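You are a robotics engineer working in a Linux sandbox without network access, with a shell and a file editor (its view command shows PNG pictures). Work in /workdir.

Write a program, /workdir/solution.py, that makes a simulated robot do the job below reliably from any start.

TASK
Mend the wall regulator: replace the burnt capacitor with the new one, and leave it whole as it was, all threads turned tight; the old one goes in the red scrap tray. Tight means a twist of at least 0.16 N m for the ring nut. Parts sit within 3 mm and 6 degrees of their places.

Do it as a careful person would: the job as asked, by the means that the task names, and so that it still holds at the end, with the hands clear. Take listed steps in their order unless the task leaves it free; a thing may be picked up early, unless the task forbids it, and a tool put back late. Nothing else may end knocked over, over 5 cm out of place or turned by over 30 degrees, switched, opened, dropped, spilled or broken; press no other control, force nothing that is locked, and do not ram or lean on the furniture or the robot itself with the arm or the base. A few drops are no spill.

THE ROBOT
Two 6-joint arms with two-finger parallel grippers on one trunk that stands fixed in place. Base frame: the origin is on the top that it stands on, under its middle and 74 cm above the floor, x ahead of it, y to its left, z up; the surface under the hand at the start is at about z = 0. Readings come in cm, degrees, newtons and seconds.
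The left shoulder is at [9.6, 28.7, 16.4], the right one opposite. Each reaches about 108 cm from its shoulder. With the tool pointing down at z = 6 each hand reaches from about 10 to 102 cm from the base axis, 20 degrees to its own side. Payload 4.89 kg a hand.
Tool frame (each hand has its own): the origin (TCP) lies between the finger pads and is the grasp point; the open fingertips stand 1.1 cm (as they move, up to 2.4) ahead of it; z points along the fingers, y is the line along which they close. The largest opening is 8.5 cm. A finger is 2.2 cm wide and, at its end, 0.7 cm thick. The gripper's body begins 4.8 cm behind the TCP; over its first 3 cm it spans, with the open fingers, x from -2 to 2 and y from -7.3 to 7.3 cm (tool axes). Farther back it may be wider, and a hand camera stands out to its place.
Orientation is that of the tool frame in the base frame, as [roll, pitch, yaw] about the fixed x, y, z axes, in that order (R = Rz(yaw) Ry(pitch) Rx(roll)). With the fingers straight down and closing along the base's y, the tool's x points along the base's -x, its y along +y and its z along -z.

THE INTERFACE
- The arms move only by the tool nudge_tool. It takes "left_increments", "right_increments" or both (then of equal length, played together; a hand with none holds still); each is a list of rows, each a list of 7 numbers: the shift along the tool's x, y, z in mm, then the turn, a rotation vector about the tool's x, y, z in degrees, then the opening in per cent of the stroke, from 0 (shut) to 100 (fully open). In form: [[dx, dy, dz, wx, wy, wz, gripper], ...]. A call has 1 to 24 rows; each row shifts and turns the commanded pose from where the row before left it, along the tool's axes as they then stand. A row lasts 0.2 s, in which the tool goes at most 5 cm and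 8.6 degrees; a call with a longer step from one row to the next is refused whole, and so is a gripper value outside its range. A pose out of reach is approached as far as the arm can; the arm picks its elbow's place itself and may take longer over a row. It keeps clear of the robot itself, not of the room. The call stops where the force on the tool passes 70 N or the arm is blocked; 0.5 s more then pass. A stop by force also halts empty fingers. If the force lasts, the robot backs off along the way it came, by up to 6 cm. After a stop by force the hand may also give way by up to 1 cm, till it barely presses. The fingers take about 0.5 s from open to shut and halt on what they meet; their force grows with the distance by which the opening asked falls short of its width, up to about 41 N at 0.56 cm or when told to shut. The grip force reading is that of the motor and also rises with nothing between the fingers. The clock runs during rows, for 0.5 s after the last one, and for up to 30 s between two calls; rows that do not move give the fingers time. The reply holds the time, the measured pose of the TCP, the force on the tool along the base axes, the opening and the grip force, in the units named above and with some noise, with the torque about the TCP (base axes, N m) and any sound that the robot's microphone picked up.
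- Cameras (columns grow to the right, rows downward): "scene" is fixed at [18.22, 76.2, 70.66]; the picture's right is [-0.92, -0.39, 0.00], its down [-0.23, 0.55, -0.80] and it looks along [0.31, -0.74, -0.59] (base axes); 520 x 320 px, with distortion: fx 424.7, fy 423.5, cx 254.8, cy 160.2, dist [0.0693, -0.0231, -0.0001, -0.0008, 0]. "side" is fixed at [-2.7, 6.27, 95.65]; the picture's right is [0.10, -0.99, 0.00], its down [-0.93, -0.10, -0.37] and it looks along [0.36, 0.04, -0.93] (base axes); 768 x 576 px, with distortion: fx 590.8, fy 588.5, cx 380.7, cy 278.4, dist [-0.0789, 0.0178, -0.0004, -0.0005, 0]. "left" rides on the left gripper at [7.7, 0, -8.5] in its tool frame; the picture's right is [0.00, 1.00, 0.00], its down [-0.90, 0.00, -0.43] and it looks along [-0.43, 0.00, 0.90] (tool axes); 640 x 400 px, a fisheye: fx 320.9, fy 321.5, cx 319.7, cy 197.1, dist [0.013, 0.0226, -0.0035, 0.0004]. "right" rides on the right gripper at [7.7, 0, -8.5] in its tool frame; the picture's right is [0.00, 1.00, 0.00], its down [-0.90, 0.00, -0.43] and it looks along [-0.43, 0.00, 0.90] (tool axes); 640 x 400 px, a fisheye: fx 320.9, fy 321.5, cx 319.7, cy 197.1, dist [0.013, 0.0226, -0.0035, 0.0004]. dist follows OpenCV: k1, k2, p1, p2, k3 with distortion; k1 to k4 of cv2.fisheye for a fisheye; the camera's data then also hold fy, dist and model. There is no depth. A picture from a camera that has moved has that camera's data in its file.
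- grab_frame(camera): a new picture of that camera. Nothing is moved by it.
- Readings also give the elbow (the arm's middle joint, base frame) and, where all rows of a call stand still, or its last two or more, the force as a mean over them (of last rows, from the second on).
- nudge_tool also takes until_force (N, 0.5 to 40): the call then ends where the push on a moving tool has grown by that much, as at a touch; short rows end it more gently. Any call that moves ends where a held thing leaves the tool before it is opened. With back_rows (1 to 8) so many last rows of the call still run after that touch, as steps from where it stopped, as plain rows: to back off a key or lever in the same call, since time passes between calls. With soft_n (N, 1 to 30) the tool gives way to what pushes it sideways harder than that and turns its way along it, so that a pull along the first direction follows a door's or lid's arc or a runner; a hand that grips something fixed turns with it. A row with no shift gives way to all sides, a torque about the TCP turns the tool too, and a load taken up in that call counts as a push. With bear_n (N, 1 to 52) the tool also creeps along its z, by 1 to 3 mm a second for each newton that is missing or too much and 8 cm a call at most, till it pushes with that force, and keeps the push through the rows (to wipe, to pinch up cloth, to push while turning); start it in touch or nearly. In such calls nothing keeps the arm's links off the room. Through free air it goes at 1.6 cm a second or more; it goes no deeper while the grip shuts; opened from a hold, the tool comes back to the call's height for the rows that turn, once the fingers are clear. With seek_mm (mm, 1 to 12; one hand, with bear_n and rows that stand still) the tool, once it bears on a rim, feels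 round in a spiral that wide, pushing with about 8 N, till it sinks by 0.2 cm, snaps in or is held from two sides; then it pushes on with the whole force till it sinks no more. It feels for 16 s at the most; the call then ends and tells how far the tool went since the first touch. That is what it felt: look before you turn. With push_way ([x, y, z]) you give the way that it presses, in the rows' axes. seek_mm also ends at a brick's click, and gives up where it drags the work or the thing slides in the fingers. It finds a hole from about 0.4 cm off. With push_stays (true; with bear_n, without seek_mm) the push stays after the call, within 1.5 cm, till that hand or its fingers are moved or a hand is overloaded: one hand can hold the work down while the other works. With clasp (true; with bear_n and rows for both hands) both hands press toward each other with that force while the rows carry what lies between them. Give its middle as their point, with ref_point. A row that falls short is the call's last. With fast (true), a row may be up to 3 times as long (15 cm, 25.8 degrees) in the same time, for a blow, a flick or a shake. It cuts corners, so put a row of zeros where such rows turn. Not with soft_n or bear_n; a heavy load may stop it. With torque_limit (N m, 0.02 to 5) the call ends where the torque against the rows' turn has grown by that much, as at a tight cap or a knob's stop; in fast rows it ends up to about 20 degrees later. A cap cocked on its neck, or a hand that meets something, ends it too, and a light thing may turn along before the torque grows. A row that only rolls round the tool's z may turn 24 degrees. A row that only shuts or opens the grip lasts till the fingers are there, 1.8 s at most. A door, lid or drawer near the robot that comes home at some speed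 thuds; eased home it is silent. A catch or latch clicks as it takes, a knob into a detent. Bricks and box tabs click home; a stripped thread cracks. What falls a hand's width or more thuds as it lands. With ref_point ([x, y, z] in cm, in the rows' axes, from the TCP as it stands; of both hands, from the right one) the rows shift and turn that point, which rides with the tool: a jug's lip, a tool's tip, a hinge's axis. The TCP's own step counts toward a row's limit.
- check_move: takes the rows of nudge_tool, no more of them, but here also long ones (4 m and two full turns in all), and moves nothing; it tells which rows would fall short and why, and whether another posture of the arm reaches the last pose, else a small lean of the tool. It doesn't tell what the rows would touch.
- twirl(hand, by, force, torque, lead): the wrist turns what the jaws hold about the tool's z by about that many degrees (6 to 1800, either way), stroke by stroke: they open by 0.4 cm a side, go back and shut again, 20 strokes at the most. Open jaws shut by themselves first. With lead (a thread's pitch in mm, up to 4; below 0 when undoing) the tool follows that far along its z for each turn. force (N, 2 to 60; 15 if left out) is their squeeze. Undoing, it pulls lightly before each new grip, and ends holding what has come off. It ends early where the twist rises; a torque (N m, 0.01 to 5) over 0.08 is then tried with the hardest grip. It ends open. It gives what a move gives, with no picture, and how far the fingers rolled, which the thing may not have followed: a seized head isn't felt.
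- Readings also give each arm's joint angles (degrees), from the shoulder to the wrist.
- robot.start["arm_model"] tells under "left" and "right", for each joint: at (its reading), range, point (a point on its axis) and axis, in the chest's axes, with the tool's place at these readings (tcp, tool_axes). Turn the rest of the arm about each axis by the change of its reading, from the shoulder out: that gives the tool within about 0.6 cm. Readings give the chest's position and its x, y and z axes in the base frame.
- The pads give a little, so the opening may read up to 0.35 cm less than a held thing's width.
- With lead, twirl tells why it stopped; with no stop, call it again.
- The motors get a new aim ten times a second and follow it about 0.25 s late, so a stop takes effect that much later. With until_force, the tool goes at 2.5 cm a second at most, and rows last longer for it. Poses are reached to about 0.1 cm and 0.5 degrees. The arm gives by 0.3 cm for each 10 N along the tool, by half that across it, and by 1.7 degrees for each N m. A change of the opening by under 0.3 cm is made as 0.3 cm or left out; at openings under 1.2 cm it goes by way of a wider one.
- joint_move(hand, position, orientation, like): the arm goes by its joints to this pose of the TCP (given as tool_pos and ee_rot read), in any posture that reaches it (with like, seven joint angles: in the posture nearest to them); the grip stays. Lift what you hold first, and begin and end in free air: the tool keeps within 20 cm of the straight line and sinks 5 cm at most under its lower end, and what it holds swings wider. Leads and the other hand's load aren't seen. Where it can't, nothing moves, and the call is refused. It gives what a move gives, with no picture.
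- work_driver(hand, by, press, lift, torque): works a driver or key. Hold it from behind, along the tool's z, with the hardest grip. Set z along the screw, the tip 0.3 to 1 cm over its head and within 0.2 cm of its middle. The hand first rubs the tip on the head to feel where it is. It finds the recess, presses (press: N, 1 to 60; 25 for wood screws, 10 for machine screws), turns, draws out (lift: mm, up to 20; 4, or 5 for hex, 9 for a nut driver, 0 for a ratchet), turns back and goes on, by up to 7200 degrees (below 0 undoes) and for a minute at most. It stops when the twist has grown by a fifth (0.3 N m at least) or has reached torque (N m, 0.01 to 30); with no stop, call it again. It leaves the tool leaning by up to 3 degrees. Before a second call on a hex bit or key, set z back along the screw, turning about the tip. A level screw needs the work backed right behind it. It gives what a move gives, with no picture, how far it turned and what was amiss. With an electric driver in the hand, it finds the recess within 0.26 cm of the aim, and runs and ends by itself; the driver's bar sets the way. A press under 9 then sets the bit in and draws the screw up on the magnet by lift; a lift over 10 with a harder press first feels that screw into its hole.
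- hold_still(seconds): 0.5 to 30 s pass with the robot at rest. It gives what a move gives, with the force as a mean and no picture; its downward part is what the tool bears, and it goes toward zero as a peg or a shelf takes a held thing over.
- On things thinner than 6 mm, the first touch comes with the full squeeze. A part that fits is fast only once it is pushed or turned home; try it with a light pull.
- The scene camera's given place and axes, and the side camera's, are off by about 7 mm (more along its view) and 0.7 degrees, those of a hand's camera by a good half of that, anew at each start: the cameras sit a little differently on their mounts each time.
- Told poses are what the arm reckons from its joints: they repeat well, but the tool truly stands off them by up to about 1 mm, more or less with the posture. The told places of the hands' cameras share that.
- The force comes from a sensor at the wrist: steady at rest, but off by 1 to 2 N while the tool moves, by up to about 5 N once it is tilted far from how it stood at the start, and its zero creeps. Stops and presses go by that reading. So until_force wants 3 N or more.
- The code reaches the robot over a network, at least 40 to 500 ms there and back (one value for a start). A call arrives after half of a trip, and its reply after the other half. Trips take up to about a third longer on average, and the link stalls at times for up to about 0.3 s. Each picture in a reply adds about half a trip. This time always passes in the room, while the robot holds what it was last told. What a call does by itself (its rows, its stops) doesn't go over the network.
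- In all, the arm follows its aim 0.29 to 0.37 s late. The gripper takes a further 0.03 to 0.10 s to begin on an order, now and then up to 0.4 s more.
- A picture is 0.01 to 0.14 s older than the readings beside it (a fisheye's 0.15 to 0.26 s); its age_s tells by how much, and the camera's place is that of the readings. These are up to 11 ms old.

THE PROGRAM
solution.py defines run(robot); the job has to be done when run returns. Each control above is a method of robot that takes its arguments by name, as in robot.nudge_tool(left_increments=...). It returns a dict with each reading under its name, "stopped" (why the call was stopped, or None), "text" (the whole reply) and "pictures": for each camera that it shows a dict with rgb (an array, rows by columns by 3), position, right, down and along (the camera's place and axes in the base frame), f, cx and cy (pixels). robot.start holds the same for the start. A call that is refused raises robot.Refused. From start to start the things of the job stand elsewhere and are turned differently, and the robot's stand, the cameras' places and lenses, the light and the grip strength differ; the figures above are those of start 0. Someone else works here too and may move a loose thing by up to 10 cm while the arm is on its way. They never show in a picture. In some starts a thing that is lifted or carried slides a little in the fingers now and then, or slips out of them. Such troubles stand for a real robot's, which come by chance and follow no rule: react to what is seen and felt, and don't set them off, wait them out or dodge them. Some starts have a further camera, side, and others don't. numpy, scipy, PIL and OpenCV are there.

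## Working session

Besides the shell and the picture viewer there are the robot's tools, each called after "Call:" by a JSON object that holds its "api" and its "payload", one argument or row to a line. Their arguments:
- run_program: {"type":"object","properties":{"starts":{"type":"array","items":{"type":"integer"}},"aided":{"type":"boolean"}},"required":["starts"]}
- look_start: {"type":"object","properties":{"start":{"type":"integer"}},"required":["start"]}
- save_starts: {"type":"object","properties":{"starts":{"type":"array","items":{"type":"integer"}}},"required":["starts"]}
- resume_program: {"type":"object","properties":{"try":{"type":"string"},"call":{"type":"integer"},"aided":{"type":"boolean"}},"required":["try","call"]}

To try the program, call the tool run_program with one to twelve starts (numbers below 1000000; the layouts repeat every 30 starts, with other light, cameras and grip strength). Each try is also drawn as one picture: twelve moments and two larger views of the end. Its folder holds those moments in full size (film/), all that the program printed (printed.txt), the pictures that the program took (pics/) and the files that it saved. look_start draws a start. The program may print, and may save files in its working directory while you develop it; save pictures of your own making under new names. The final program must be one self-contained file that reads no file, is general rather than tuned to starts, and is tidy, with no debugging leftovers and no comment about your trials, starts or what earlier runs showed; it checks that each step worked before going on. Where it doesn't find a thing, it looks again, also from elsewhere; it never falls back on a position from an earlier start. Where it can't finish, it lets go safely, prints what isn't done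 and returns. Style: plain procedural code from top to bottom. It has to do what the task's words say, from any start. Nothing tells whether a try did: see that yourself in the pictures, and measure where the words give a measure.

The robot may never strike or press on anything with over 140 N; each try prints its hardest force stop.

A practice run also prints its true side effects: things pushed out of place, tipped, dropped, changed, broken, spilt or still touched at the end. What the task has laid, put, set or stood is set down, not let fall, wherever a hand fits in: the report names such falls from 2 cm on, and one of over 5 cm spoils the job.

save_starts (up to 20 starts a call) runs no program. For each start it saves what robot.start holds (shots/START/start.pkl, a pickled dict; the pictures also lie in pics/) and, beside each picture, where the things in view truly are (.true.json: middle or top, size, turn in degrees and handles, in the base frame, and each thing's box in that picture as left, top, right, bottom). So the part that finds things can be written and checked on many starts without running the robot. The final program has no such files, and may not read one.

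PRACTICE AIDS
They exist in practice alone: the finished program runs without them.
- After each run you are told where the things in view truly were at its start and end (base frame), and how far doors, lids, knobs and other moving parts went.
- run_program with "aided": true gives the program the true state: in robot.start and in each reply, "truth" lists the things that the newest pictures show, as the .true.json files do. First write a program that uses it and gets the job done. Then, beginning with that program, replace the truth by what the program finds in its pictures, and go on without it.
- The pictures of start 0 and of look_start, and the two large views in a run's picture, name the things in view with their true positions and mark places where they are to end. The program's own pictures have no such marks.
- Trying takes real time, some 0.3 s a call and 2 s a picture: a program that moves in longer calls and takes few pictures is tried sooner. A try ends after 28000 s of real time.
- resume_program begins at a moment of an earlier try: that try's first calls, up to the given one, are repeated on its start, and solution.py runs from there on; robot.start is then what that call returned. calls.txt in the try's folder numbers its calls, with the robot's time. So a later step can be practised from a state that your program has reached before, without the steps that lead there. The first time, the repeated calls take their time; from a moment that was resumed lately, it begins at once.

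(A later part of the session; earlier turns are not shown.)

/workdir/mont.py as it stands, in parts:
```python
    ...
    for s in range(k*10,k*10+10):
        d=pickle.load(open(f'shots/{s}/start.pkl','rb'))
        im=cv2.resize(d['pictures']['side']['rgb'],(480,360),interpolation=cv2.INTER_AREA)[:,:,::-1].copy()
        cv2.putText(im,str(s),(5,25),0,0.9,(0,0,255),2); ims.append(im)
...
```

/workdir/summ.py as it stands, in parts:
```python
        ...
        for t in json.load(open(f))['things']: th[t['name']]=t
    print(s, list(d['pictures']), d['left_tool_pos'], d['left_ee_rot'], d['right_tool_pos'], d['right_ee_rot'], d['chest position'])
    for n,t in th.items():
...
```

View /workdir/v/a.png

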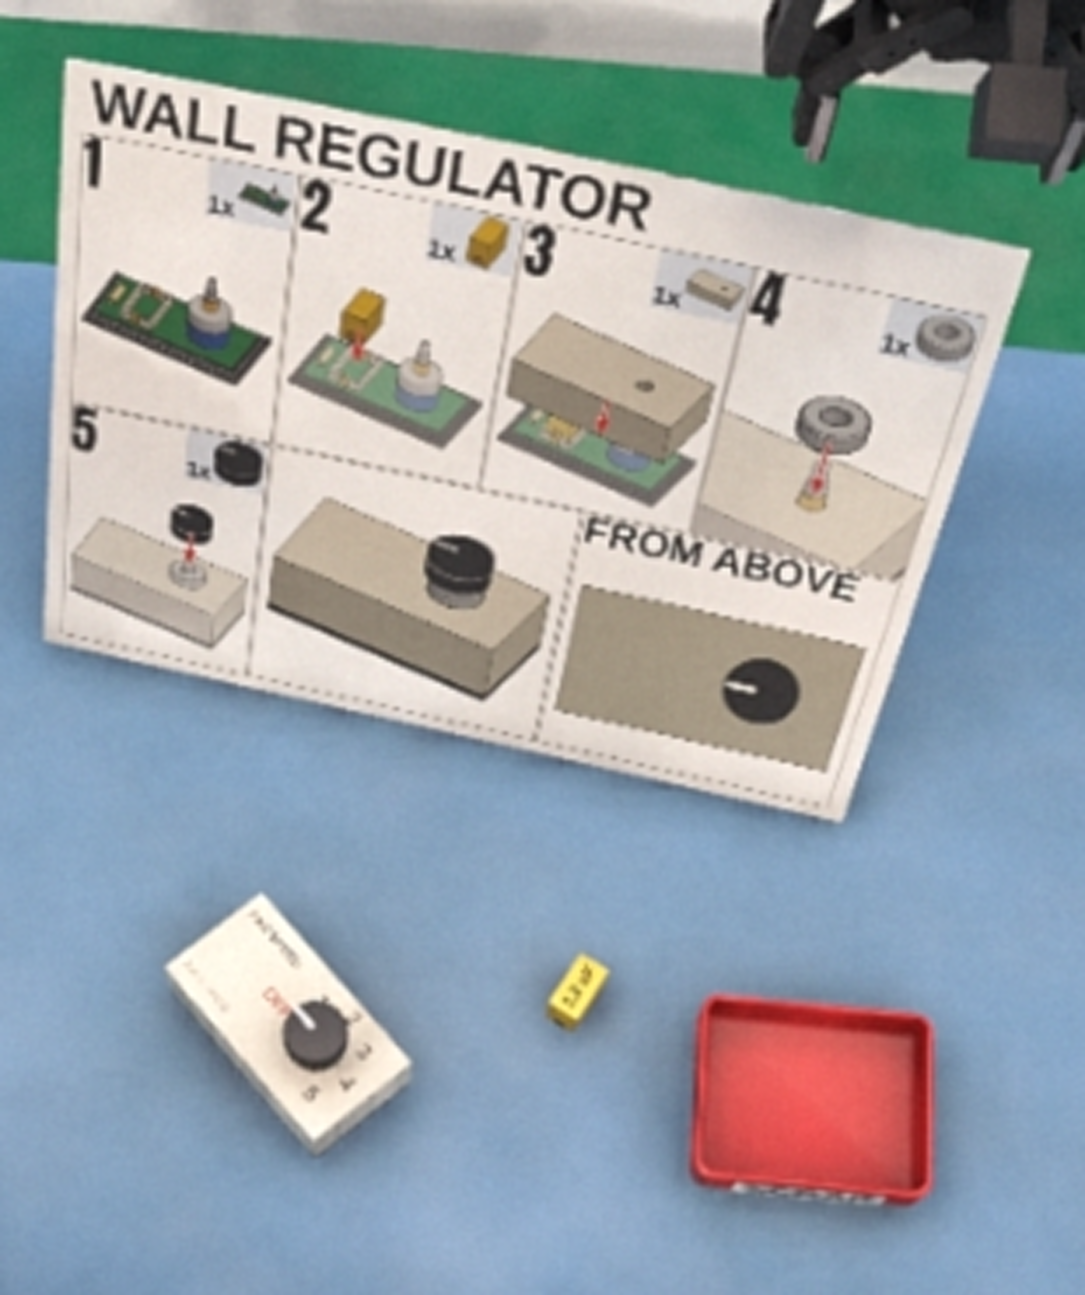

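View /workdir/v/side0.png

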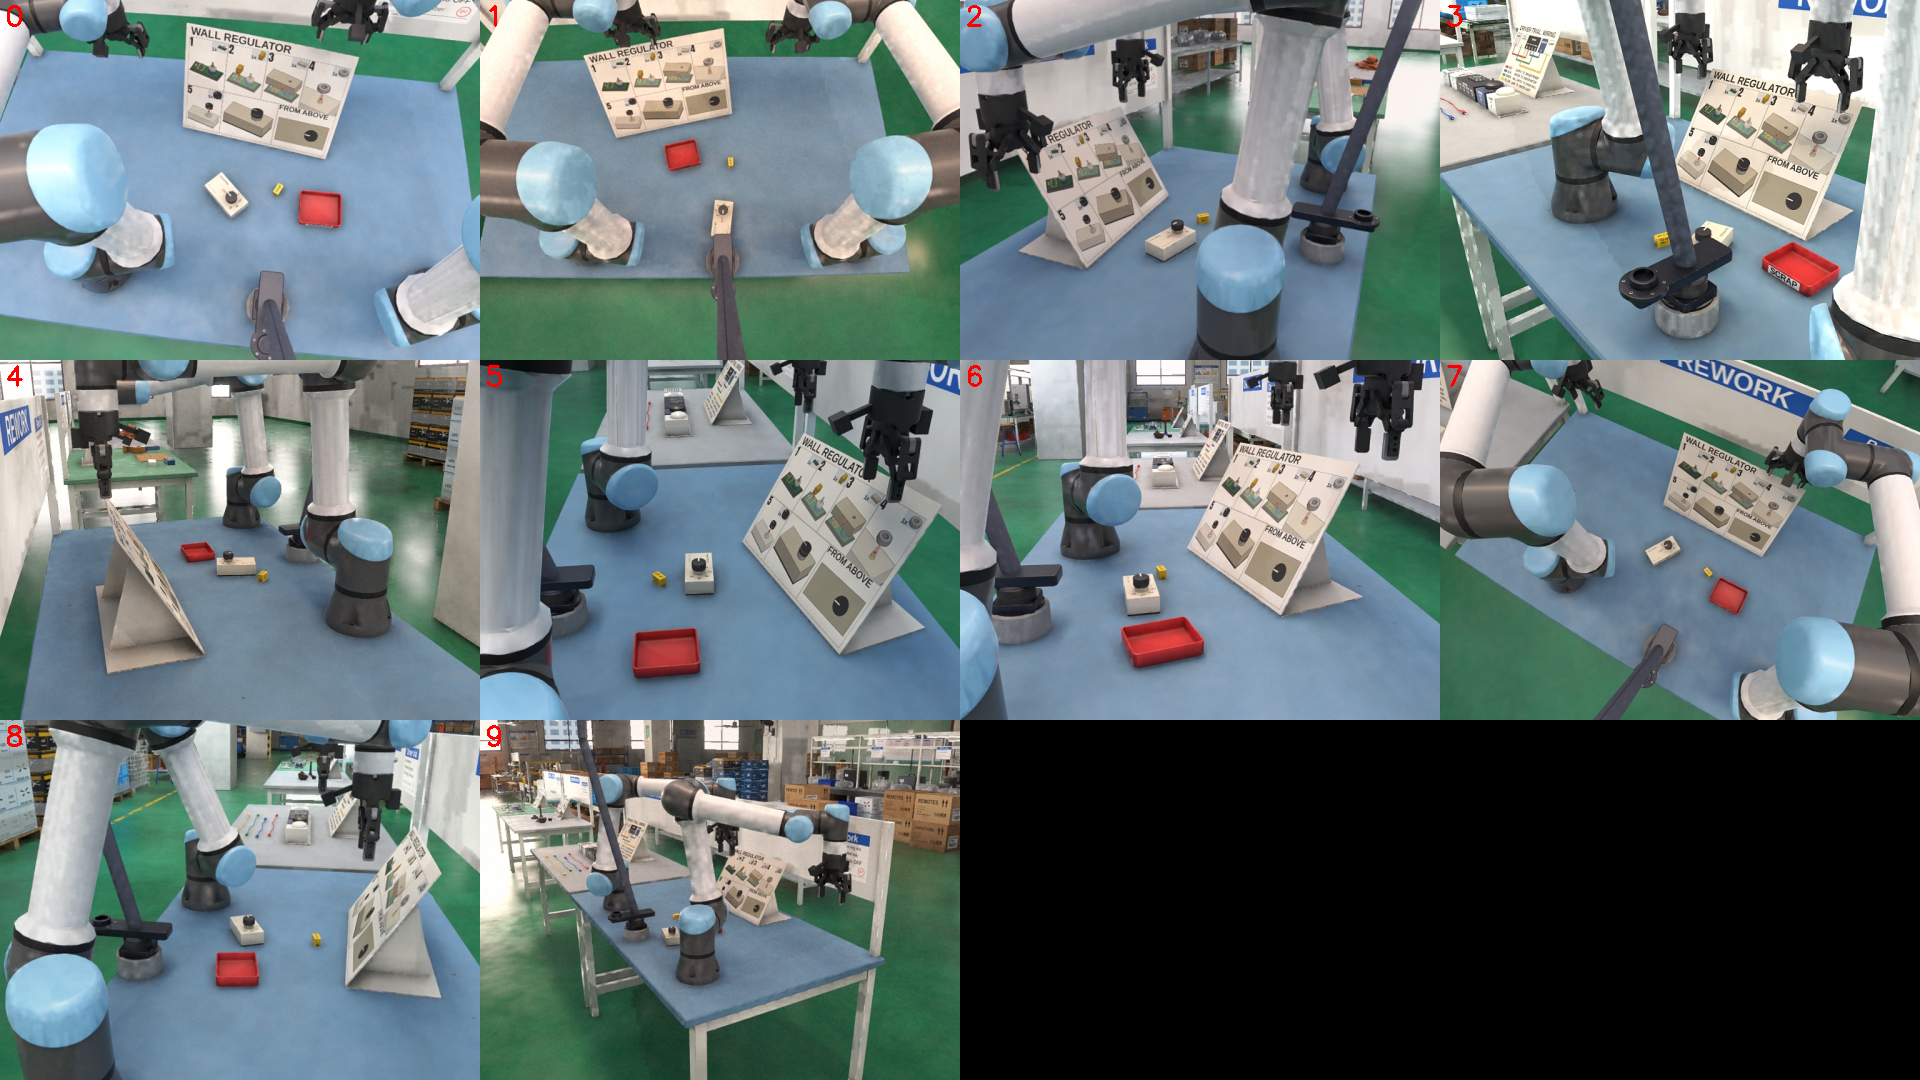

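```bash
cd /workdir; cat > mont2.py <<'E'
import pickle, cv2, numpy as np
ims=[]
for s in range(30):
    d=pickle.load(open(f'shots/{s}/start.pkl','rb'))
    p=d['pictures']['scene']
    print(s,p['rgb'].shape,p['position'],p['f'],'|',d['pictures']['side']['rgb'].shape,d['pictures']['side']['position'], '|', d['pictures']['left']['rgb'].shape, d['pictures']['left']['f'],d['pictures']['left']['model'],d['pictures']['right']['f'], d['arm_model']['left']['point'][0], d['arm_model']['right']['point'][0])
    im=cv2.resize(p['rgb'],(390,240),interpolation=cv2.INTER_AREA)[:,:,::-1].copy()
    cv2.putText(im,str(s),(5,25),0,0.9,(0,0,255),2); ims.append(im)
cv2.imwrite(f'v/scene.png',np.vstack([np.hstack(ims[i*5:i*5+5]) for i in range(6)]))
E
python3 mont2.py
```

```text
0 (320, 520, 3) [18.22 76.2  70.66] 424.7 | (576, 768, 3) [-2.7   6.27 95.65] | (400, 640, 3) 320.9 fisheye 320.9 [6.0, 42.0, 0.0] [6.0, -42.0, 0.0]
1 (320, 520, 3) [ 27.24 -70.58  62.16] 393.1 | (576, 768, 3) [ -3.64   1.35 101.48] | (400, 640, 3) 320.9 fisheye 320.9 [6.0, 42.0, 0.0] [6.0, -42.0, 0.0]
2 (320, 520, 3) [ 31.89 -37.1   86.01] 424.7 | (576, 768, 3) [-8.42 87.09 51.68] | (400, 640, 3) 320.9 fisheye 320.9 [6.0, 42.0, 0.0] [6.0, -42.0, 0.0]
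3 (320, 520, 3) [-47.71  93.05  90.35] 424.7 | (576, 768, 3) [-37.27 -41.85  50.53] | (400, 640, 3) 320.9 fisheye 320.9 [6.0, 42.0, 0.0] [6.0, -42.0, 0.0]
4 (320, 520, 3) [ 2.28 80.95 63.86] 424.7 | (576, 768, 3) [ 61.79 122.54  51.42] | (400, 640, 3) 320.9 fisheye 320.9 [6.0, 42.0, 0.0] [6.0, -42.0, 0.0]
5 (320, 520, 3) [87.67  9.75 89.13] 409.2 | (576, 768, 3) [ 22.58 -68.47  55.24] | (400, 640, 3) 320.9 fisheye 320.9 [6.0, 42.0, 0.0] [6.0, -42.0, 0.0]
6 (320, 520, 3) [88.78 46.98 80.78] 361.1 | (576, 768, 3) [ 24.24 -71.59  37.58] | (400, 640, 3) 320.9 fisheye 320.9 [6.0, 42.0, 0.0] [6.0, -42.0, 0.0]
7 (320, 520, 3) [20.45 90.05 71.79] 424.7 | (576, 768, 3) [  4.26  -3.8  100.69] | (400, 640, 3) 320.9 fisheye 320.9 [6.0, 42.0, 0.0] [6.0, -42.0, 0.0]
8 (320, 520, 3) [ -2.47 -16.98  83.5 ] 318.9 | (576, 768, 3) [ 35.01 -86.44  51.87] | (400, 640, 3) 320.9 fisheye 320.9 [6.0, 42.0, 0.0] [6.0, -42.0, 0.0]
9 (320, 520, 3) [ 69.93 -74.93  80.47] 348.2 | (576, 768, 3) [ -57.99 -166.97   71.39] | (400, 640, 3) 320.9 fisheye 320.9 [6.0, 42.0, 0.0] [6.0, -42.0, 0.0]
10 (320, 520, 3) [-37.76 -39.09 116.04] 424.7 | (576, 768, 3) [ 38.73 -62.18  45.7 ] | (400, 640, 3) 320.9 fisheye 320.9 [6.0, 42.0, 0.0] [6.0, -42.0, 0.0]
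11 (320, 520, 3) [ 92.44 -19.82  83.84] 424.7 | (576, 768, 3) [ 4.18 73.6  43.59] | (400, 640, 3) 320.9 fisheye 320.9 [6.0, 42.0, 0.0] [6.0, -42.0, 0.0]
12 (320, 520, 3) [83.73 -8.57 74.47] 398.2 | (576, 768, 3) [   2.58 -112.81   48.46] | (400, 640, 3) 320.9 fisheye 320.9 [6.0, 42.0, 0.0] [6.0, -42.0, 0.0]
13 (320, 520, 3) [82.16 37.76 75.4 ] 424.7 | (576, 768, 3) [  -1.87 -107.41   63.66] | (400, 640, 3) 320.9 fisheye 320.9 [6.0, 42.0, 0.0] [6.0, -42.0, 0.0]
14 (320, 520, 3) [ -0.21 -15.07  85.66] 378.9 | (576, 768, 3) [ -7.09 -82.14  48.79] | (400, 640, 3) 320.9 fisheye 320.9 [6.0, 42.0, 0.0] [6.0, -42.0, 0.0]
15 (320, 520, 3) [74.26 55.37 89.08] 424.7 | (576, 768, 3) [ 14.99 -71.77  51.47] | (400, 640, 3) 320.9 fisheye 320.9 [6.0, 42.0, 0.0] [6.0, -42.0, 0.0]
16 (320, 520, 3) [ 2.51 92.12 68.93] 399.9 | (576, 768, 3) [-69.43 -63.72  37.26] | (400, 640, 3) 320.9 fisheye 320.9 [6.0, 42.0, 0.0] [6.0, -42.0, 0.0]
17 (320, 520, 3) [ 26.12 -73.23  62.  ] 399.2 | (576, 768, 3) [-5.35  8.98 98.29] | (400, 640, 3) 320.9 fisheye 320.9 [6.0, 42.0, 0.0] [6.0, -42.0, 0.0]
18 (320, 520, 3) [84.32 44.27 65.99] 424.7 | (576, 768, 3) [  0.1  -50.14  46.12] | (400, 640, 3) 320.9 fisheye 320.9 [6.0, 42.0, 0.0] [6.0, -42.0, 0.0]
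19 (320, 520, 3) [-19.01 -21.86  85.05] 344.8 | (576, 768, 3) [ 22.66 -71.26  33.7 ] | (400, 640, 3) 320.9 fisheye 320.9 [6.0, 42.0, 0.0] [6.0, -42.0, 0.0]
20 (320, 520, 3) [-33.99 -22.49 115.24] 424.7 | (576, 768, 3) [ 18.1  102.43  41.13] | (400, 640, 3) 320.9 fisheye 320.9 [6.0, 42.0, 0.0] [6.0, -42.0, 0.0]
21 (320, 520, 3) [ 15.64 -49.36  83.01] 424.7 | (576, 768, 3) [  1.31 -78.79  31.57] | (400, 640, 3) 320.9 fisheye 320.9 [6.0, 42.0, 0.0] [6.0, -42.0, 0.0]
22 (320, 520, 3) [ -6.18 -60.97  62.85] 424.7 | (576, 768, 3) [21.87 93.9  52.38] | (400, 640, 3) 320.9 fisheye 320.9 [6.0, 42.0, 0.0] [6.0, -42.0, 0.0]
23 (320, 520, 3) [ -5.8  -15.71  78.94] 424.7 | (576, 768, 3) [ 43.83 -38.97  45.96] | (400, 640, 3) 320.9 fisheye 320.9 [6.0, 42.0, 0.0] [6.0, -42.0, 0.0]
24 (320, 520, 3) [-19.45 -36.97  57.08] 423.4 | (576, 768, 3) [-85.7  -86.21  59.02] | (400, 640, 3) 320.9 fisheye 320.9 [6.0, 42.0, 0.0] [6.0, -42.0, 0.0]
25 (320, 520, 3) [-18.99 -12.82  84.52] 420.2 | (576, 768, 3) [-64.07 -49.69  62.55] | (400, 640, 3) 320.9 fisheye 320.9 [6.0, 42.0, 0.0] [6.0, -42.0, 0.0]
26 (320, 520, 3) [-4.02 67.78 61.97] 417.6 | (576, 768, 3) [ 27.53 -81.93  45.97] | (400, 640, 3) 320.9 fisheye 320.9 [6.0, 42.0, 0.0] [6.0, -42.0, 0.0]
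27 (320, 520, 3) [105.21   6.91 107.25] 424.7 | (576, 768, 3) [ -1.06   5.4  102.14] | (400, 640, 3) 320.9 fisheye 320.9 [6.0, 42.0, 0.0] [6.0, -42.0, 0.0]
28 (320, 520, 3) [-24.57 -16.17  71.55] 424.7 | (576, 768, 3) [29.4  96.21 37.63] | (400, 640, 3) 320.9 fisheye 320.9 [6.0, 42.0, 0.0] [6.0, -42.0, 0.0]
29 (320, 520, 3) [  1.59 -76.26  71.82] 380.2 | (576, 768, 3) [ 71.17 110.24  62.72] | (400, 640, 3) 320.9 fisheye 320.9 [6.0, 42.0, 0.0] [6.0, -42.0, 0.0]
```

View /workdir/v/scene.png

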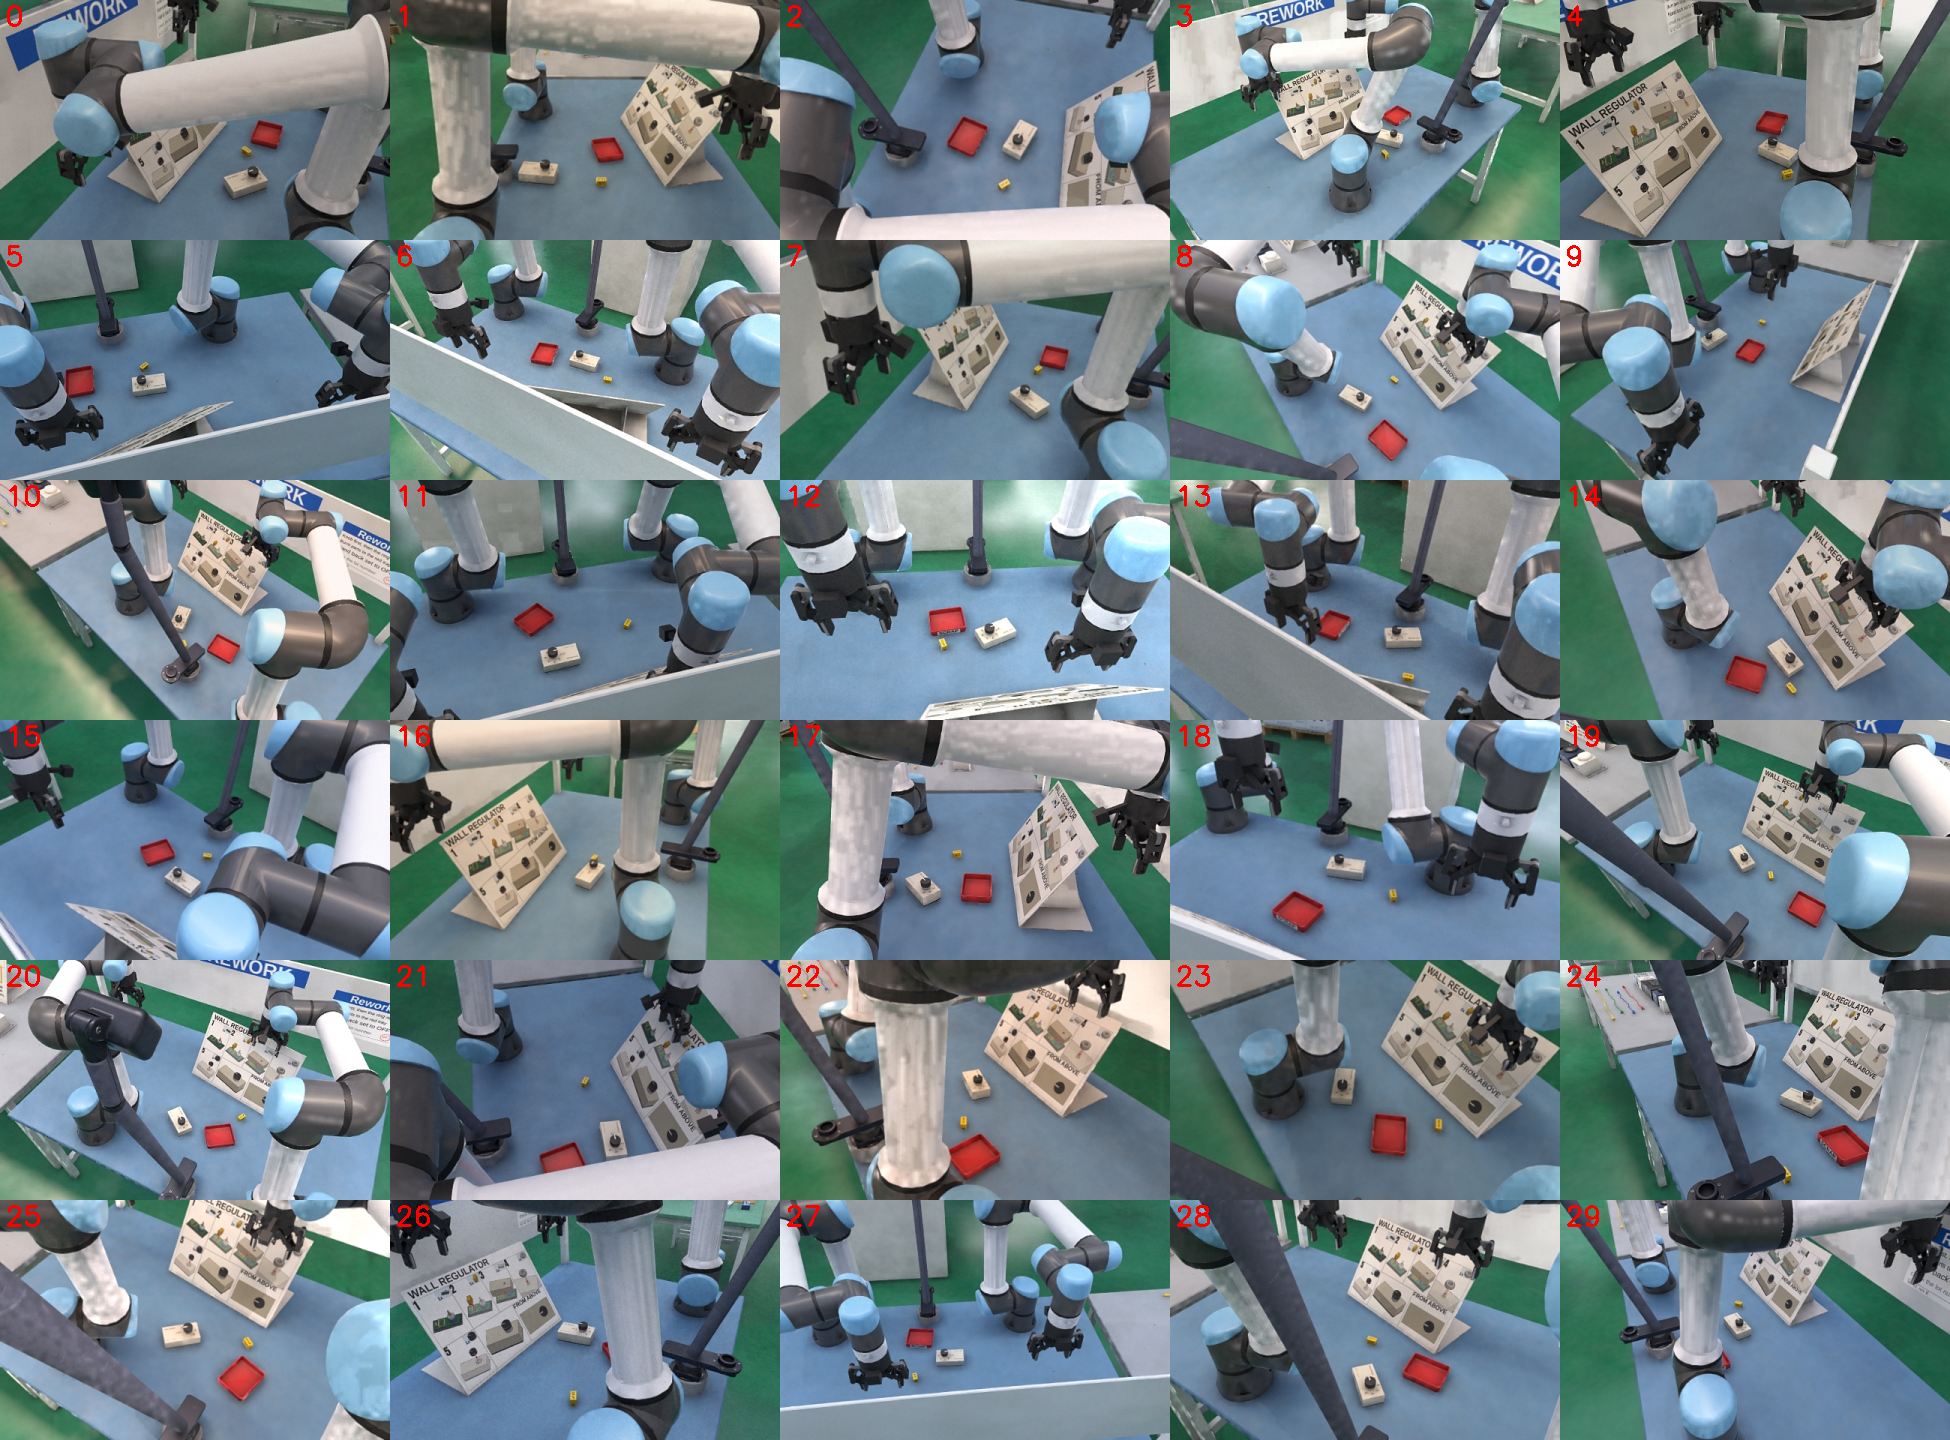

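```bash
cd /workdir; cat > lib0.py <<'E'
import numpy as np, cv2, time, pickle
from scipy.spatial.transform import Rotation as Rot
S={}
def note(r):
    S['r']=r
    return r
def pose(h):
    r=S['r']
    return np.array(r[h+'_tool_pos'],float), Rot.from_euler('xyz',r[h+'_ee_rot'],degrees=True).as_matrix()
def down(yaw,tilt=0):
    # tool x (camera side) points to azimuth yaw; tilt>0 leans the hand's body towards the camera side
    R=Rot.from_euler('z',yaw,degrees=True).as_matrix()@np.diag([1.,-1,-1])
    return R@Rot.from_euler('y',-tilt,degrees=True).as_matrix()
def rows_to(p0,R0,p1,R1,g,step=4.5,ang=8):
    rv=Rot.from_matrix(R0.T@R1).as_rotvec()
    n=max(1,int(np.ceil(max(np.linalg.norm(p1-p0)/step,np.degrees(np.linalg.norm(rv))/ang))))
    rows=[]
    for i in range(n):
        R=R0@Rot.from_rotvec(rv*i/n).as_matrix()
        rows.append([*(R.T@(p1-p0)/n*10),*np.degrees(rv/n),g])
    return [[float(v) for v in r] for r in rows]
G={'left':100,'right':100}
def brief(h,tag=''):
    r=S['r']
    print(tag,'t',r['time_s'],h,r[h+'_tool_pos'],r[h+'_ee_rot'],'F',r[h+'_force'],'T',r[h+'_wrist_torque'],'w',r[h+'_gripper_width'],r[h+'_grip_force'],'stop',r['stopped'])
    extra=[l for l in r['text'].split('\n') if not l.startswith(('left_','right_','chest','time_s'))]
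    if extra: print('   >>',extra)
def move(h,p,R=None,g=None,step=4.5,ang=8,tag='',**kw):
    p0,R0=pose(h)
    if R is None: R=R0
    if g is not None: G[h]=g
    rows=rows_to(p0,R0,np.array(p,float),R,G[h],step,ang)
    for i in range(0,len(rows),24):
        r=note(S['robot'].nudge_tool(**{h+'_increments':rows[i:i+24]},**kw))
        if r['stopped']: break
    brief(h,tag)
    return r
def grip(h,g,tag='grip'):
    G[h]=g
    r=note(S['robot'].nudge_tool(**{h+'_increments':[[0,0,0,0,0,0,g]]}))
    brief(h,tag)
    return r
def truth(r=None):
    r=r or S['r']
    t=r.get('truth')
    return {x['name']:x for x in t} if t else {}
def ptruth(r=None):
    for n,t in truth(r).items():
        if n not in('regulator leaflet','red scrap tray'): print('     ',n,t.get('centre'),t.get('size'),t.get('yaw'),t.get('tilt'),t.get('foot_top_z'))
def snap(h,name=None):
    r=S['robot'].grab_frame(camera=h)
    if name: pickle.dump({'pic':r['pictures'][h],'pose':pose(h) if h in G else None,'truth':r.get('truth')},open(name+'.pkl','wb'))
    return r
E
cat > exp.py <<'E'
def run(robot):
    S['robot']=robot; note(robot.start)
    print(robot.start.get('truth'))
    t0=time.time()
    r=move('right',[40,-10,35],down(180)); print(r.keys(), list(r['pictures']),time.time()-t0); print(r['text'])
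    r=move('right',[45,-20,35],down(180,55)); print(list(r['pictures']),time.time()-t0)
    r=snap('right'); print(r.keys(),r['text'],time.time()-t0)
    r=move('right',[30,0,25],down(180)); 
    r=snap('right')
    r=move('right',[25.5,11.4,12],down(-134)); 
    r=snap('right')
    r=move('right',[25.5,11.4,8],down(-134,30)); 
    r=snap('right')
    r=move('right',[25.5,11.4,15],down(-134));
    r=move('right',[30.3,-.6,15],down(-117));
    r=move('right',[30.3,-.6,5],down(-117,20));
    r=snap('right')
    r=move('right',[30.3,-.6,15],down(-117));
    r=robot.check_move(left_increments=[[100,0,0,0,0,0,100],[0,-400,0,0,0,0,100],[200,0,0,0,0,0,100]]); print(r)
    r=robot.hold_still(seconds=0.5); print(r.keys(), r['text'])
E
cat lib0.py exp.py > solution.py
```

```text
(no output)
```

Call:
{"api": "run_program", "payload": {
  "starts": [0],
  "aided": true
}}

```text
start 0: the program ran to its end; ended at 17 s after 16 calls; force stops 0; side effects: none; picture: runs/003_start0/film.png
truly, at the start (base frame, cm): regulator base middle [27.1, 13.0, 2.8], turned -134.0 degrees; new capacitor middle [30.3, -0.6, 1.1], turned -117.0 degrees; regulator cover middle [27.1, 13.0, 1.9], turned -134.0 degrees; ring nut middle [25.5, 11.4, 3.9], turned -134.0 degrees; speed knob middle [25.5, 11.4, 5.4], turned -134.0 degrees; red scrap tray top [26.0, -12.0, 0.4], turned -90.0 degrees; regulator leaflet middle [53.6, 6.1, 13.3], turned -98.0 degrees; scrap tray middle [26.0, -12.0, 1.3], turned -90.0 degrees
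truly, at the end (base frame, cm): regulator base middle [27.1, 13.0, 2.8], turned -134.0 degrees; new capacitor middle [30.3, -0.6, 1.1], turned -117.0 degrees; regulator cover middle [27.1, 13.0, 1.9], turned -134.0 degrees; ring nut middle [25.5, 11.4, 3.9], turned -134.0 degrees; speed knob middle [25.5, 11.4, 5.4], turned -134.0 degrees; red scrap tray top [26.0, -12.0, 0.4], turned -90.0 degrees; scrap tray middle [26.0, -12.0, 1.3], turned -90.0 degrees; regulator leaflet middle [53.6, 6.1, 13.3], turned -98.0 degrees
bout the base axes)', 'left hand would fall short': 'row 3 (row 3: the arm would meet the other arm; short by 20.0 cm and 0.0 degrees; no clear posture reaches the last pose from here; it does with the tool turned by [-30.0, 0.0, 0.0] degrees about the base axes)', 'truth': [{'name': 'regulator base', 'centre': [27.1, 13.0, 2.8], 'size': [11.1, 5.9, 5.6], 'yaw': -134.0, 'tilt': 0, 'foot_top_z': [0.0, 5.6]}, {'name': 'new capacitor', 'centre': [30.3, -0.6, 1.1], 'size': [1.6, 3.0, 2.2], 'yaw': -117.0, 'tilt': 0, 'foot_top_z': [0.0, 2.2]}, {'name': 'regulator cover', 'centre': [27.1, 13.0, 1.9], 'size': [11.1, 5.9, 3.1], 'yaw': -134.0, 'tilt': 0, 'foot_top_z': [0.4, 3.5]}, {'name': 'ring nut', 'centre': [25.5, 11.4, 3.9], 'size': [2.6, 2.6, 0.9], 'yaw': -134.0, 'tilt': 0, 'foot_top_z': [3.5, 4.4]}, {'name': 'speed knob', 'centre': [25.5, 11.4, 5.4], 'size': [3.0, 3.0, 1.6], 'yaw': -134.0, 'tilt': 0, 'foot_top_z': [4.6, 6.2]}, {'name': 'red scrap tray', 'top': [26.0, -12.0, 0.4], 'size': [10.0, 8.0], 'yaw': -90.0}, {'name': 'scrap tray', 'centre': [26.0, -12.0, 1.3], 'size': [11.0, 9.0, 2.5], 'yaw': -90.0, 'tilt': 0, 'foot_top_z': [0.0, 2.5]}, {'name': 'regulator leaflet', 'centre': [53.6, 6.1, 13.3], 'size': [42.0, 19.3, 26.5], 'yaw': -98.0, 'tilt': 0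, 'foot_top_z': [0.0, 26.5]}], 'pictures': {}}
dict_keys(['stopped', 'text', 'time_s', 'left_tool_pos', 'left_ee_rot', 'left_force', 'left_mean force', 'left_wrist_torque', 'left_gripper_width', 'left_grip_force', 'left_joint angles', 'left_elbow', 'right_tool_pos', 'right_ee_rot', 'right_force', 'right_mean force', 'right_wrist_torque', 'right_gripper_width', 'right_grip_force', 'right_joint angles', 'right_elbow', 'chest position', 'chest axes', 'truth', 'pictures']) time_s: 17.1
left_tool_pos: [54.07, 40.96, 23.86]
left_ee_rot: [180.0, 0.0, 180.0]
left_force: [0.1, 0.1, -0.1]
left_mean force: [0.0, 0.04, -0.06]
left_wrist_torque: [-0.01, 0.01, 0.0]
left_gripper_width: 8.53
left_grip_force: 0.0
left_joint angles: [-14.9, -2.0, 0.0, 108.0, 105.9, 90.0, -14.9]
left_elbow: [4.69, 40.9, 58.89]
right_tool_pos: [30.3, -0.61, 14.94]
right_ee_rot: [-179.9, -0.1, -117.0]
right_force: [0.4, -0.6, -0.1]
right_mean force: [0.26, -0.34, -0.14]
right_wrist_torque: [0.09, 0.06, -0.01]
right_gripper_width: 8.53
right_grip_force: 0.1
right_joint angles: [43.4, 3.0, 0.0, 117.2, 120.1, 90.1, -19.6]
right_elbow: [7.08, -40.0, 58.8]
chest position: [-0.0, 0.01, 16.4]
chest axes: [[1.0, 0.0, 0.0], [0.0, 1.0, 0.0], [0.0, 0.0, 1.0]]
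```

```bash
cd /workdir; ls runs/003_start0 runs/003_start0/pics; cut -c1-600 runs/003_start0/printed.txt | head -70; cat runs/003_start0/calls.txt | cut -c1-200
```

```text
runs/003_start0:
calls.txt
film
film.png
pics
printed.txt
solution.py

runs/003_start0/pics:
000_left.json
000_left.png
000_right.json
000_right.png
000_scene.json
000_scene.png
000_side.json
000_side.png
003_right.json
003_right.png
006_right.json
006_right.png
008_right.json
008_right.png
010_right.json
010_right.png
015_right.json
015_right.png
[{'name': 'regulator base', 'centre': [27.1, 13.0, 2.8], 'size': [11.1, 5.9, 5.6], 'yaw': -134.0, 'tilt': 0, 'foot_top_z': [0.0, 5.6]}, {'name': 'new capacitor', 'centre': [30.3, -0.6, 1.1], 'size': [1.6, 3.0, 2.2], 'yaw': -117.0, 'tilt': 0, 'foot_top_z': [0.0, 2.2]}, {'name': 'regulator cover', 'centre': [27.1, 13.0, 1.9], 'size': [11.1, 5.9, 3.1], 'yaw': -134.0, 'tilt': 0, 'foot_top_z': [0.4, 3.5]}, {'name': 'ring nut', 'centre': [25.5, 11.4, 3.9], 'size': [2.6, 2.6, 0.9], 'yaw': -134.0, 'tilt': 0, 'foot_top_z': [3.5, 4.4]}, {'name': 'speed knob', 'centre': [25.5, 11.4, 5.4], 'size': [3.0, 3
 t 1.6 right [39.96, -10.06, 35.05] [180.0, 0.2, -180.0] F [0.7, 0.0, 0.7] T [0.0, 0.12, 0.0] w 8.53 0.1 stop None
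   >> ["right joints allow a turn about the tool's z of: [140.0, -200.0]"]
dict_keys(['stopped', 'text', 'time_s', 'left_tool_pos', 'left_ee_rot', 'left_force', 'left_wrist_torque', 'left_gripper_width', 'left_grip_force', 'left_joint angles', 'left_elbow', 'right_tool_pos', 'right_ee_rot', 'right_force', 'right_wrist_torque', 'right_gripper_width', 'right_grip_force', 'right_joint angles', 'right_elbow', "right joints allow a turn about the tool's z of", 'chest position', 'chest axes', 'truth', 'pictures']) [] 0.7440435886383057
time_s: 1.6
left_tool_pos: [54.07, 40.95, 23.85]
left_ee_rot: [180.0, 0.0, 180.0]
left_force: [0.1, 0.1, -0.1]
left_wrist_torque: [-0.01, 0.02, 0.0]
left_gripper_width: 8.53
left_grip_force: 0.1
left_joint angles: [-14.9, -2.0, 0.0, 108.0, 105.9, 90.0, -14.9]
left_elbow: [4.69, 40.9, 58.89]
right_tool_pos: [39.96, -10.06, 35.05]
right_ee_rot: [180.0, 0.2, -180.0]
right_force: [0.7, 0.0, 0.7]
right_wrist_torque: [0.0, 0.12, 0.0]
right_gripper_width: 8.53
right_grip_force: 0.1
right_joint angles: [26.6, -6.2, 0.0, 95.4, 89.3, 90.1, 26.6]
right_elbow: [1.59, -43.42, 58.71]
right joints allow a turn about the tool's z of: [140.0, -200.0]
chest position: [-0.0, 0.01, 16.4]
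chest axes: [[1.0, -0.0001, 0.0], [0.0001, 1.0, 0.0], [0.0, 0.0, 1.0]]
 t 3.8 right [45.01, -19.97, 34.93] [179.8, 54.8, -180.0] F [-0.5, 1.5, 0.5] T [-0.04, -0.01, -0.2] w 8.53 0.0 stop None
   >> ["right joints allow a turn about the tool's z of: [160.0, -180.0]"]
[] 1.717850685119629
dict_keys(['stopped', 'text', 'taken', 'truth', 'pictures']) taken 2.666306734085083
 t 6.1 right [30.0, 0.02, 25.01] [-179.6, 0.2, 179.8] F [0.0, -0.5, 0.5] T [0.07, -0.02, 0.01] w 8.53 0.1 stop None
   >> ["right joints allow a turn about the tool's z of: [130.0, -220.0]"]
 t 8.2 right [25.45, 11.43, 12.02] [179.6, -0.1, -133.9] F [0.1, -0.4, 1.5] T [0.06, 0.0, 0.01] w 8.53 0.0 stop None
   >> ["right joints allow a turn about the tool's z of: [160.0, -180.0]"]
 t 9.9 right [25.55, 11.38, 8.06] [179.9, 30.3, -134.0] F [0.9, 0.3, 1.6] T [-0.11, 0.2, 0.03] w 8.53 0.1 stop None
   >> ["right joints allow a turn about the tool's z of: [160.0, -180.0]"]
 t 11.6 right [25.47, 11.5, 14.93] [-180.0, 0.0, -133.9] F [0.6, -0.2, 0.1] T [0.02, 0.08, -0.02] w 8.53 0.0 stop None
   >> ["right joints allow a turn about the tool's z of: [160.0, -180.0]"]
 t 13.0 right [30.34, -0.65, 15.0] [-180.0, 0.1, -117.2] F [0.5, 0.0, 0.5] T [-0.01, 0.07, 0.01] w 8.53 0.0 stop None
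   >> ["right joints allow a turn about the tool's z of: [190.0, -150.0]"]
 t 14.3 right [30.25, -0.64, 5.11] [180.0, 19.8, -117.2] F [0.4, 0.0, 1.2] T [-0.06, 0.1, 0.01] w 8.53 0.1 stop None
   >> ["right joints allow a turn about the tool's z of: [190.0, -150.0]"]
 t 15.9 right [30.29, -0.61, 14.96] [-179.9, 0.0, -117.0] F [0.3, -0.3, 0.1] T [0.03, 0.05, -0.01] w 8.53 0.1 stop None
   >> ["right joints allow a turn about the tool's z of: [190.0, -150.0]"]
{'stopped': None, 'text': 'left hand would fall short: row 3 (row 3: the arm would meet the other arm; short by 20.0 cm and 0.0 degrees; no clear posture reaches the last pose from here; it does with the tool turned by [-30.0, 0.0, 0.0] degrees about the base axes)', 'left hand would fall short': 'row 3 (row 3: the arm would meet the other arm; short by 20.0 cm and 0.0 degrees; no clear posture reaches the last pose from here; it does with the tool turned by [-30.0, 0.0, 0.0] degrees about the base axes)', 'truth': [{'name': 'regulator base', 'centre': [27.1, 13.0, 2.8], 'size': [11.1, 5.9, 5.
dict_keys(['stopped', 'text', 'time_s', 'left_tool_pos', 'left_ee_rot', 'left_force', 'left_mean force', 'left_wrist_torque', 'left_gripper_width', 'left_grip_force', 'left_joint angles', 'left_elbow', 'right_tool_pos', 'right_ee_rot', 'right_force', 'right_mean force', 'right_wrist_torque', 'right_gripper_width', 'right_grip_force', 'right_joint angles', 'right_elbow', 'chest position', 'chest axes', 'truth', 'pictures']) time_s: 17.1
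left_tool_pos: [54.07, 40.96, 23.86]
left_ee_rot: [180.0, 0.0, 180.0]
left_force: [0.1, 0.1, -0.1]
left_mean force: [0.0, 0.04, -0.06]
left_wrist_torque: [-0.01, 0.01, 0.0]
left_gripper_width: 8.53
left_grip_force: 0.0
left_joint angles: [-14.9, -2.0, 0.0, 108.0, 105.9, 90.0, -14.9]
left_elbow: [4.69, 40.9, 58.89]
right_tool_pos: [30.3, -0.61, 14.94]
right_ee_rot: [-179.9, -0.1, -117.0]
right_force: [0.4, -0.6, -0.1]
right_mean force: [0.26, -0.34, -0.14]
right_wrist_torque: [0.09, 0.06, -0.01]
right_gripper_width: 8.53
right_grip_force: 0.1
right_joint angles: [43.4, 3.0, 0.0, 117.2, 120.1, 90.1, -19.6]
right_elbow: [7.08, -40.0, 58.8]
chest position: [-0.0, 0.01, 16.4]
chest axes: [[1.0, 0.0, 0.0], [0.0, 1.0, 0.0], [0.0, 0.0, 1.0]]
1 1.6 s nudge_tool
2 3.8 s nudge_tool
3 3.8 s grab_frame
4 6.1 s nudge_tool
5 6.2 s grab_frame
6 8.2 s nudge_tool
7 8.2 s grab_frame
8 9.9 s nudge_tool
9 10.0 s grab_frame
10 11.6 s nudge_tool
11 13.0 s nudge_tool
12 14.3 s nudge_tool
13 14.5 s grab_frame
14 15.9 s nudge_tool
15 16.0 s check_move
16 17.1 s hold_still
```

View /workdir/runs/003_start0/pics/003_right.png

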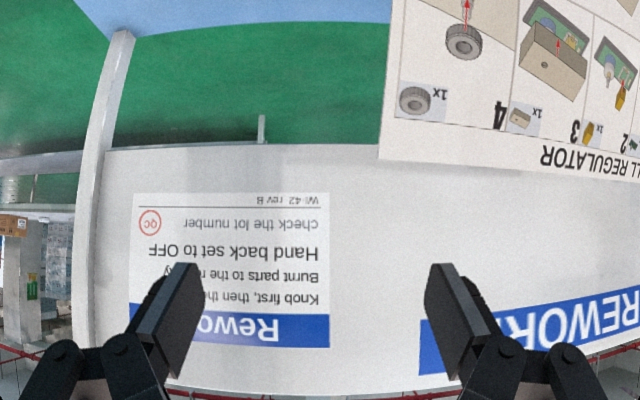

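```bash
cd /workdir; cat > m.py <<'E'
import sys, cv2, numpy as np
# m.py out cols scale files...
out,cols,sc=sys.argv[1],int(sys.argv[2]),float(sys.argv[3])
ims=[]
for f in sys.argv[4:]:
    im=cv2.imread(f); 
    if ims: im=cv2.resize(im,(ims[0].shape[1],ims[0].shape[0]),interpolation=cv2.INTER_AREA if sc<1 else cv2.INTER_CUBIC)
    else: im=cv2.resize(im,None,fx=sc,fy=sc,interpolation=cv2.INTER_AREA if sc<1 else cv2.INTER_CUBIC)
    cv2.putText(im,f.split('/')[-1][:-4],(3,14),0,0.5,(0,255,255),1); ims.append(im)
while len(ims)%cols: ims.append(np.zeros_like(ims[0]))
cv2.imwrite(out,np.vstack([np.hstack(ims[i:i+cols]) for i in range(0,len(ims),cols)]))
E
python3 m.py v/a.png 2 1.25 runs/003_start0/pics/0{06,08,10,15}_right.png
```

```text
(no output)
```

View /workdir/v/a.png

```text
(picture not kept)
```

```bash
cd /workdir; cat > exp.py <<'E'
def run(robot):
    S['robot']=robot; note(robot.start)
    move('right',[40,-10,35],down(180))
    move('right',[30,0,25],down(180)); 
    move('right',[25.5,11.4,12],down(-134)); 
    move('right',[25.5,11.4,7.0],down(-134),g=55,step=2); 
    note(robot.hold_still(seconds=0.5)); brief('right')
    snap('right')
    grip('right',0)
    ptruth(snap('right'))
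    p,R=pose('right')
    for i in range(4):
        move('right',p+[0,0,0.3*(i+1)],R,step=0.3)
    ptruth(snap('right'))
    move('right',p+[0,0,2],R,step=0.3)
    ptruth(snap('right'))
    move('right',p,R,step=0.3,until_force=8)
    grip('right',55)
    move('right',[25.5,11.4,12],down(-134)); 
    ptruth(snap('right'))
E
cat lib0.py exp.py > solution.py
```

```text
(no output)
```

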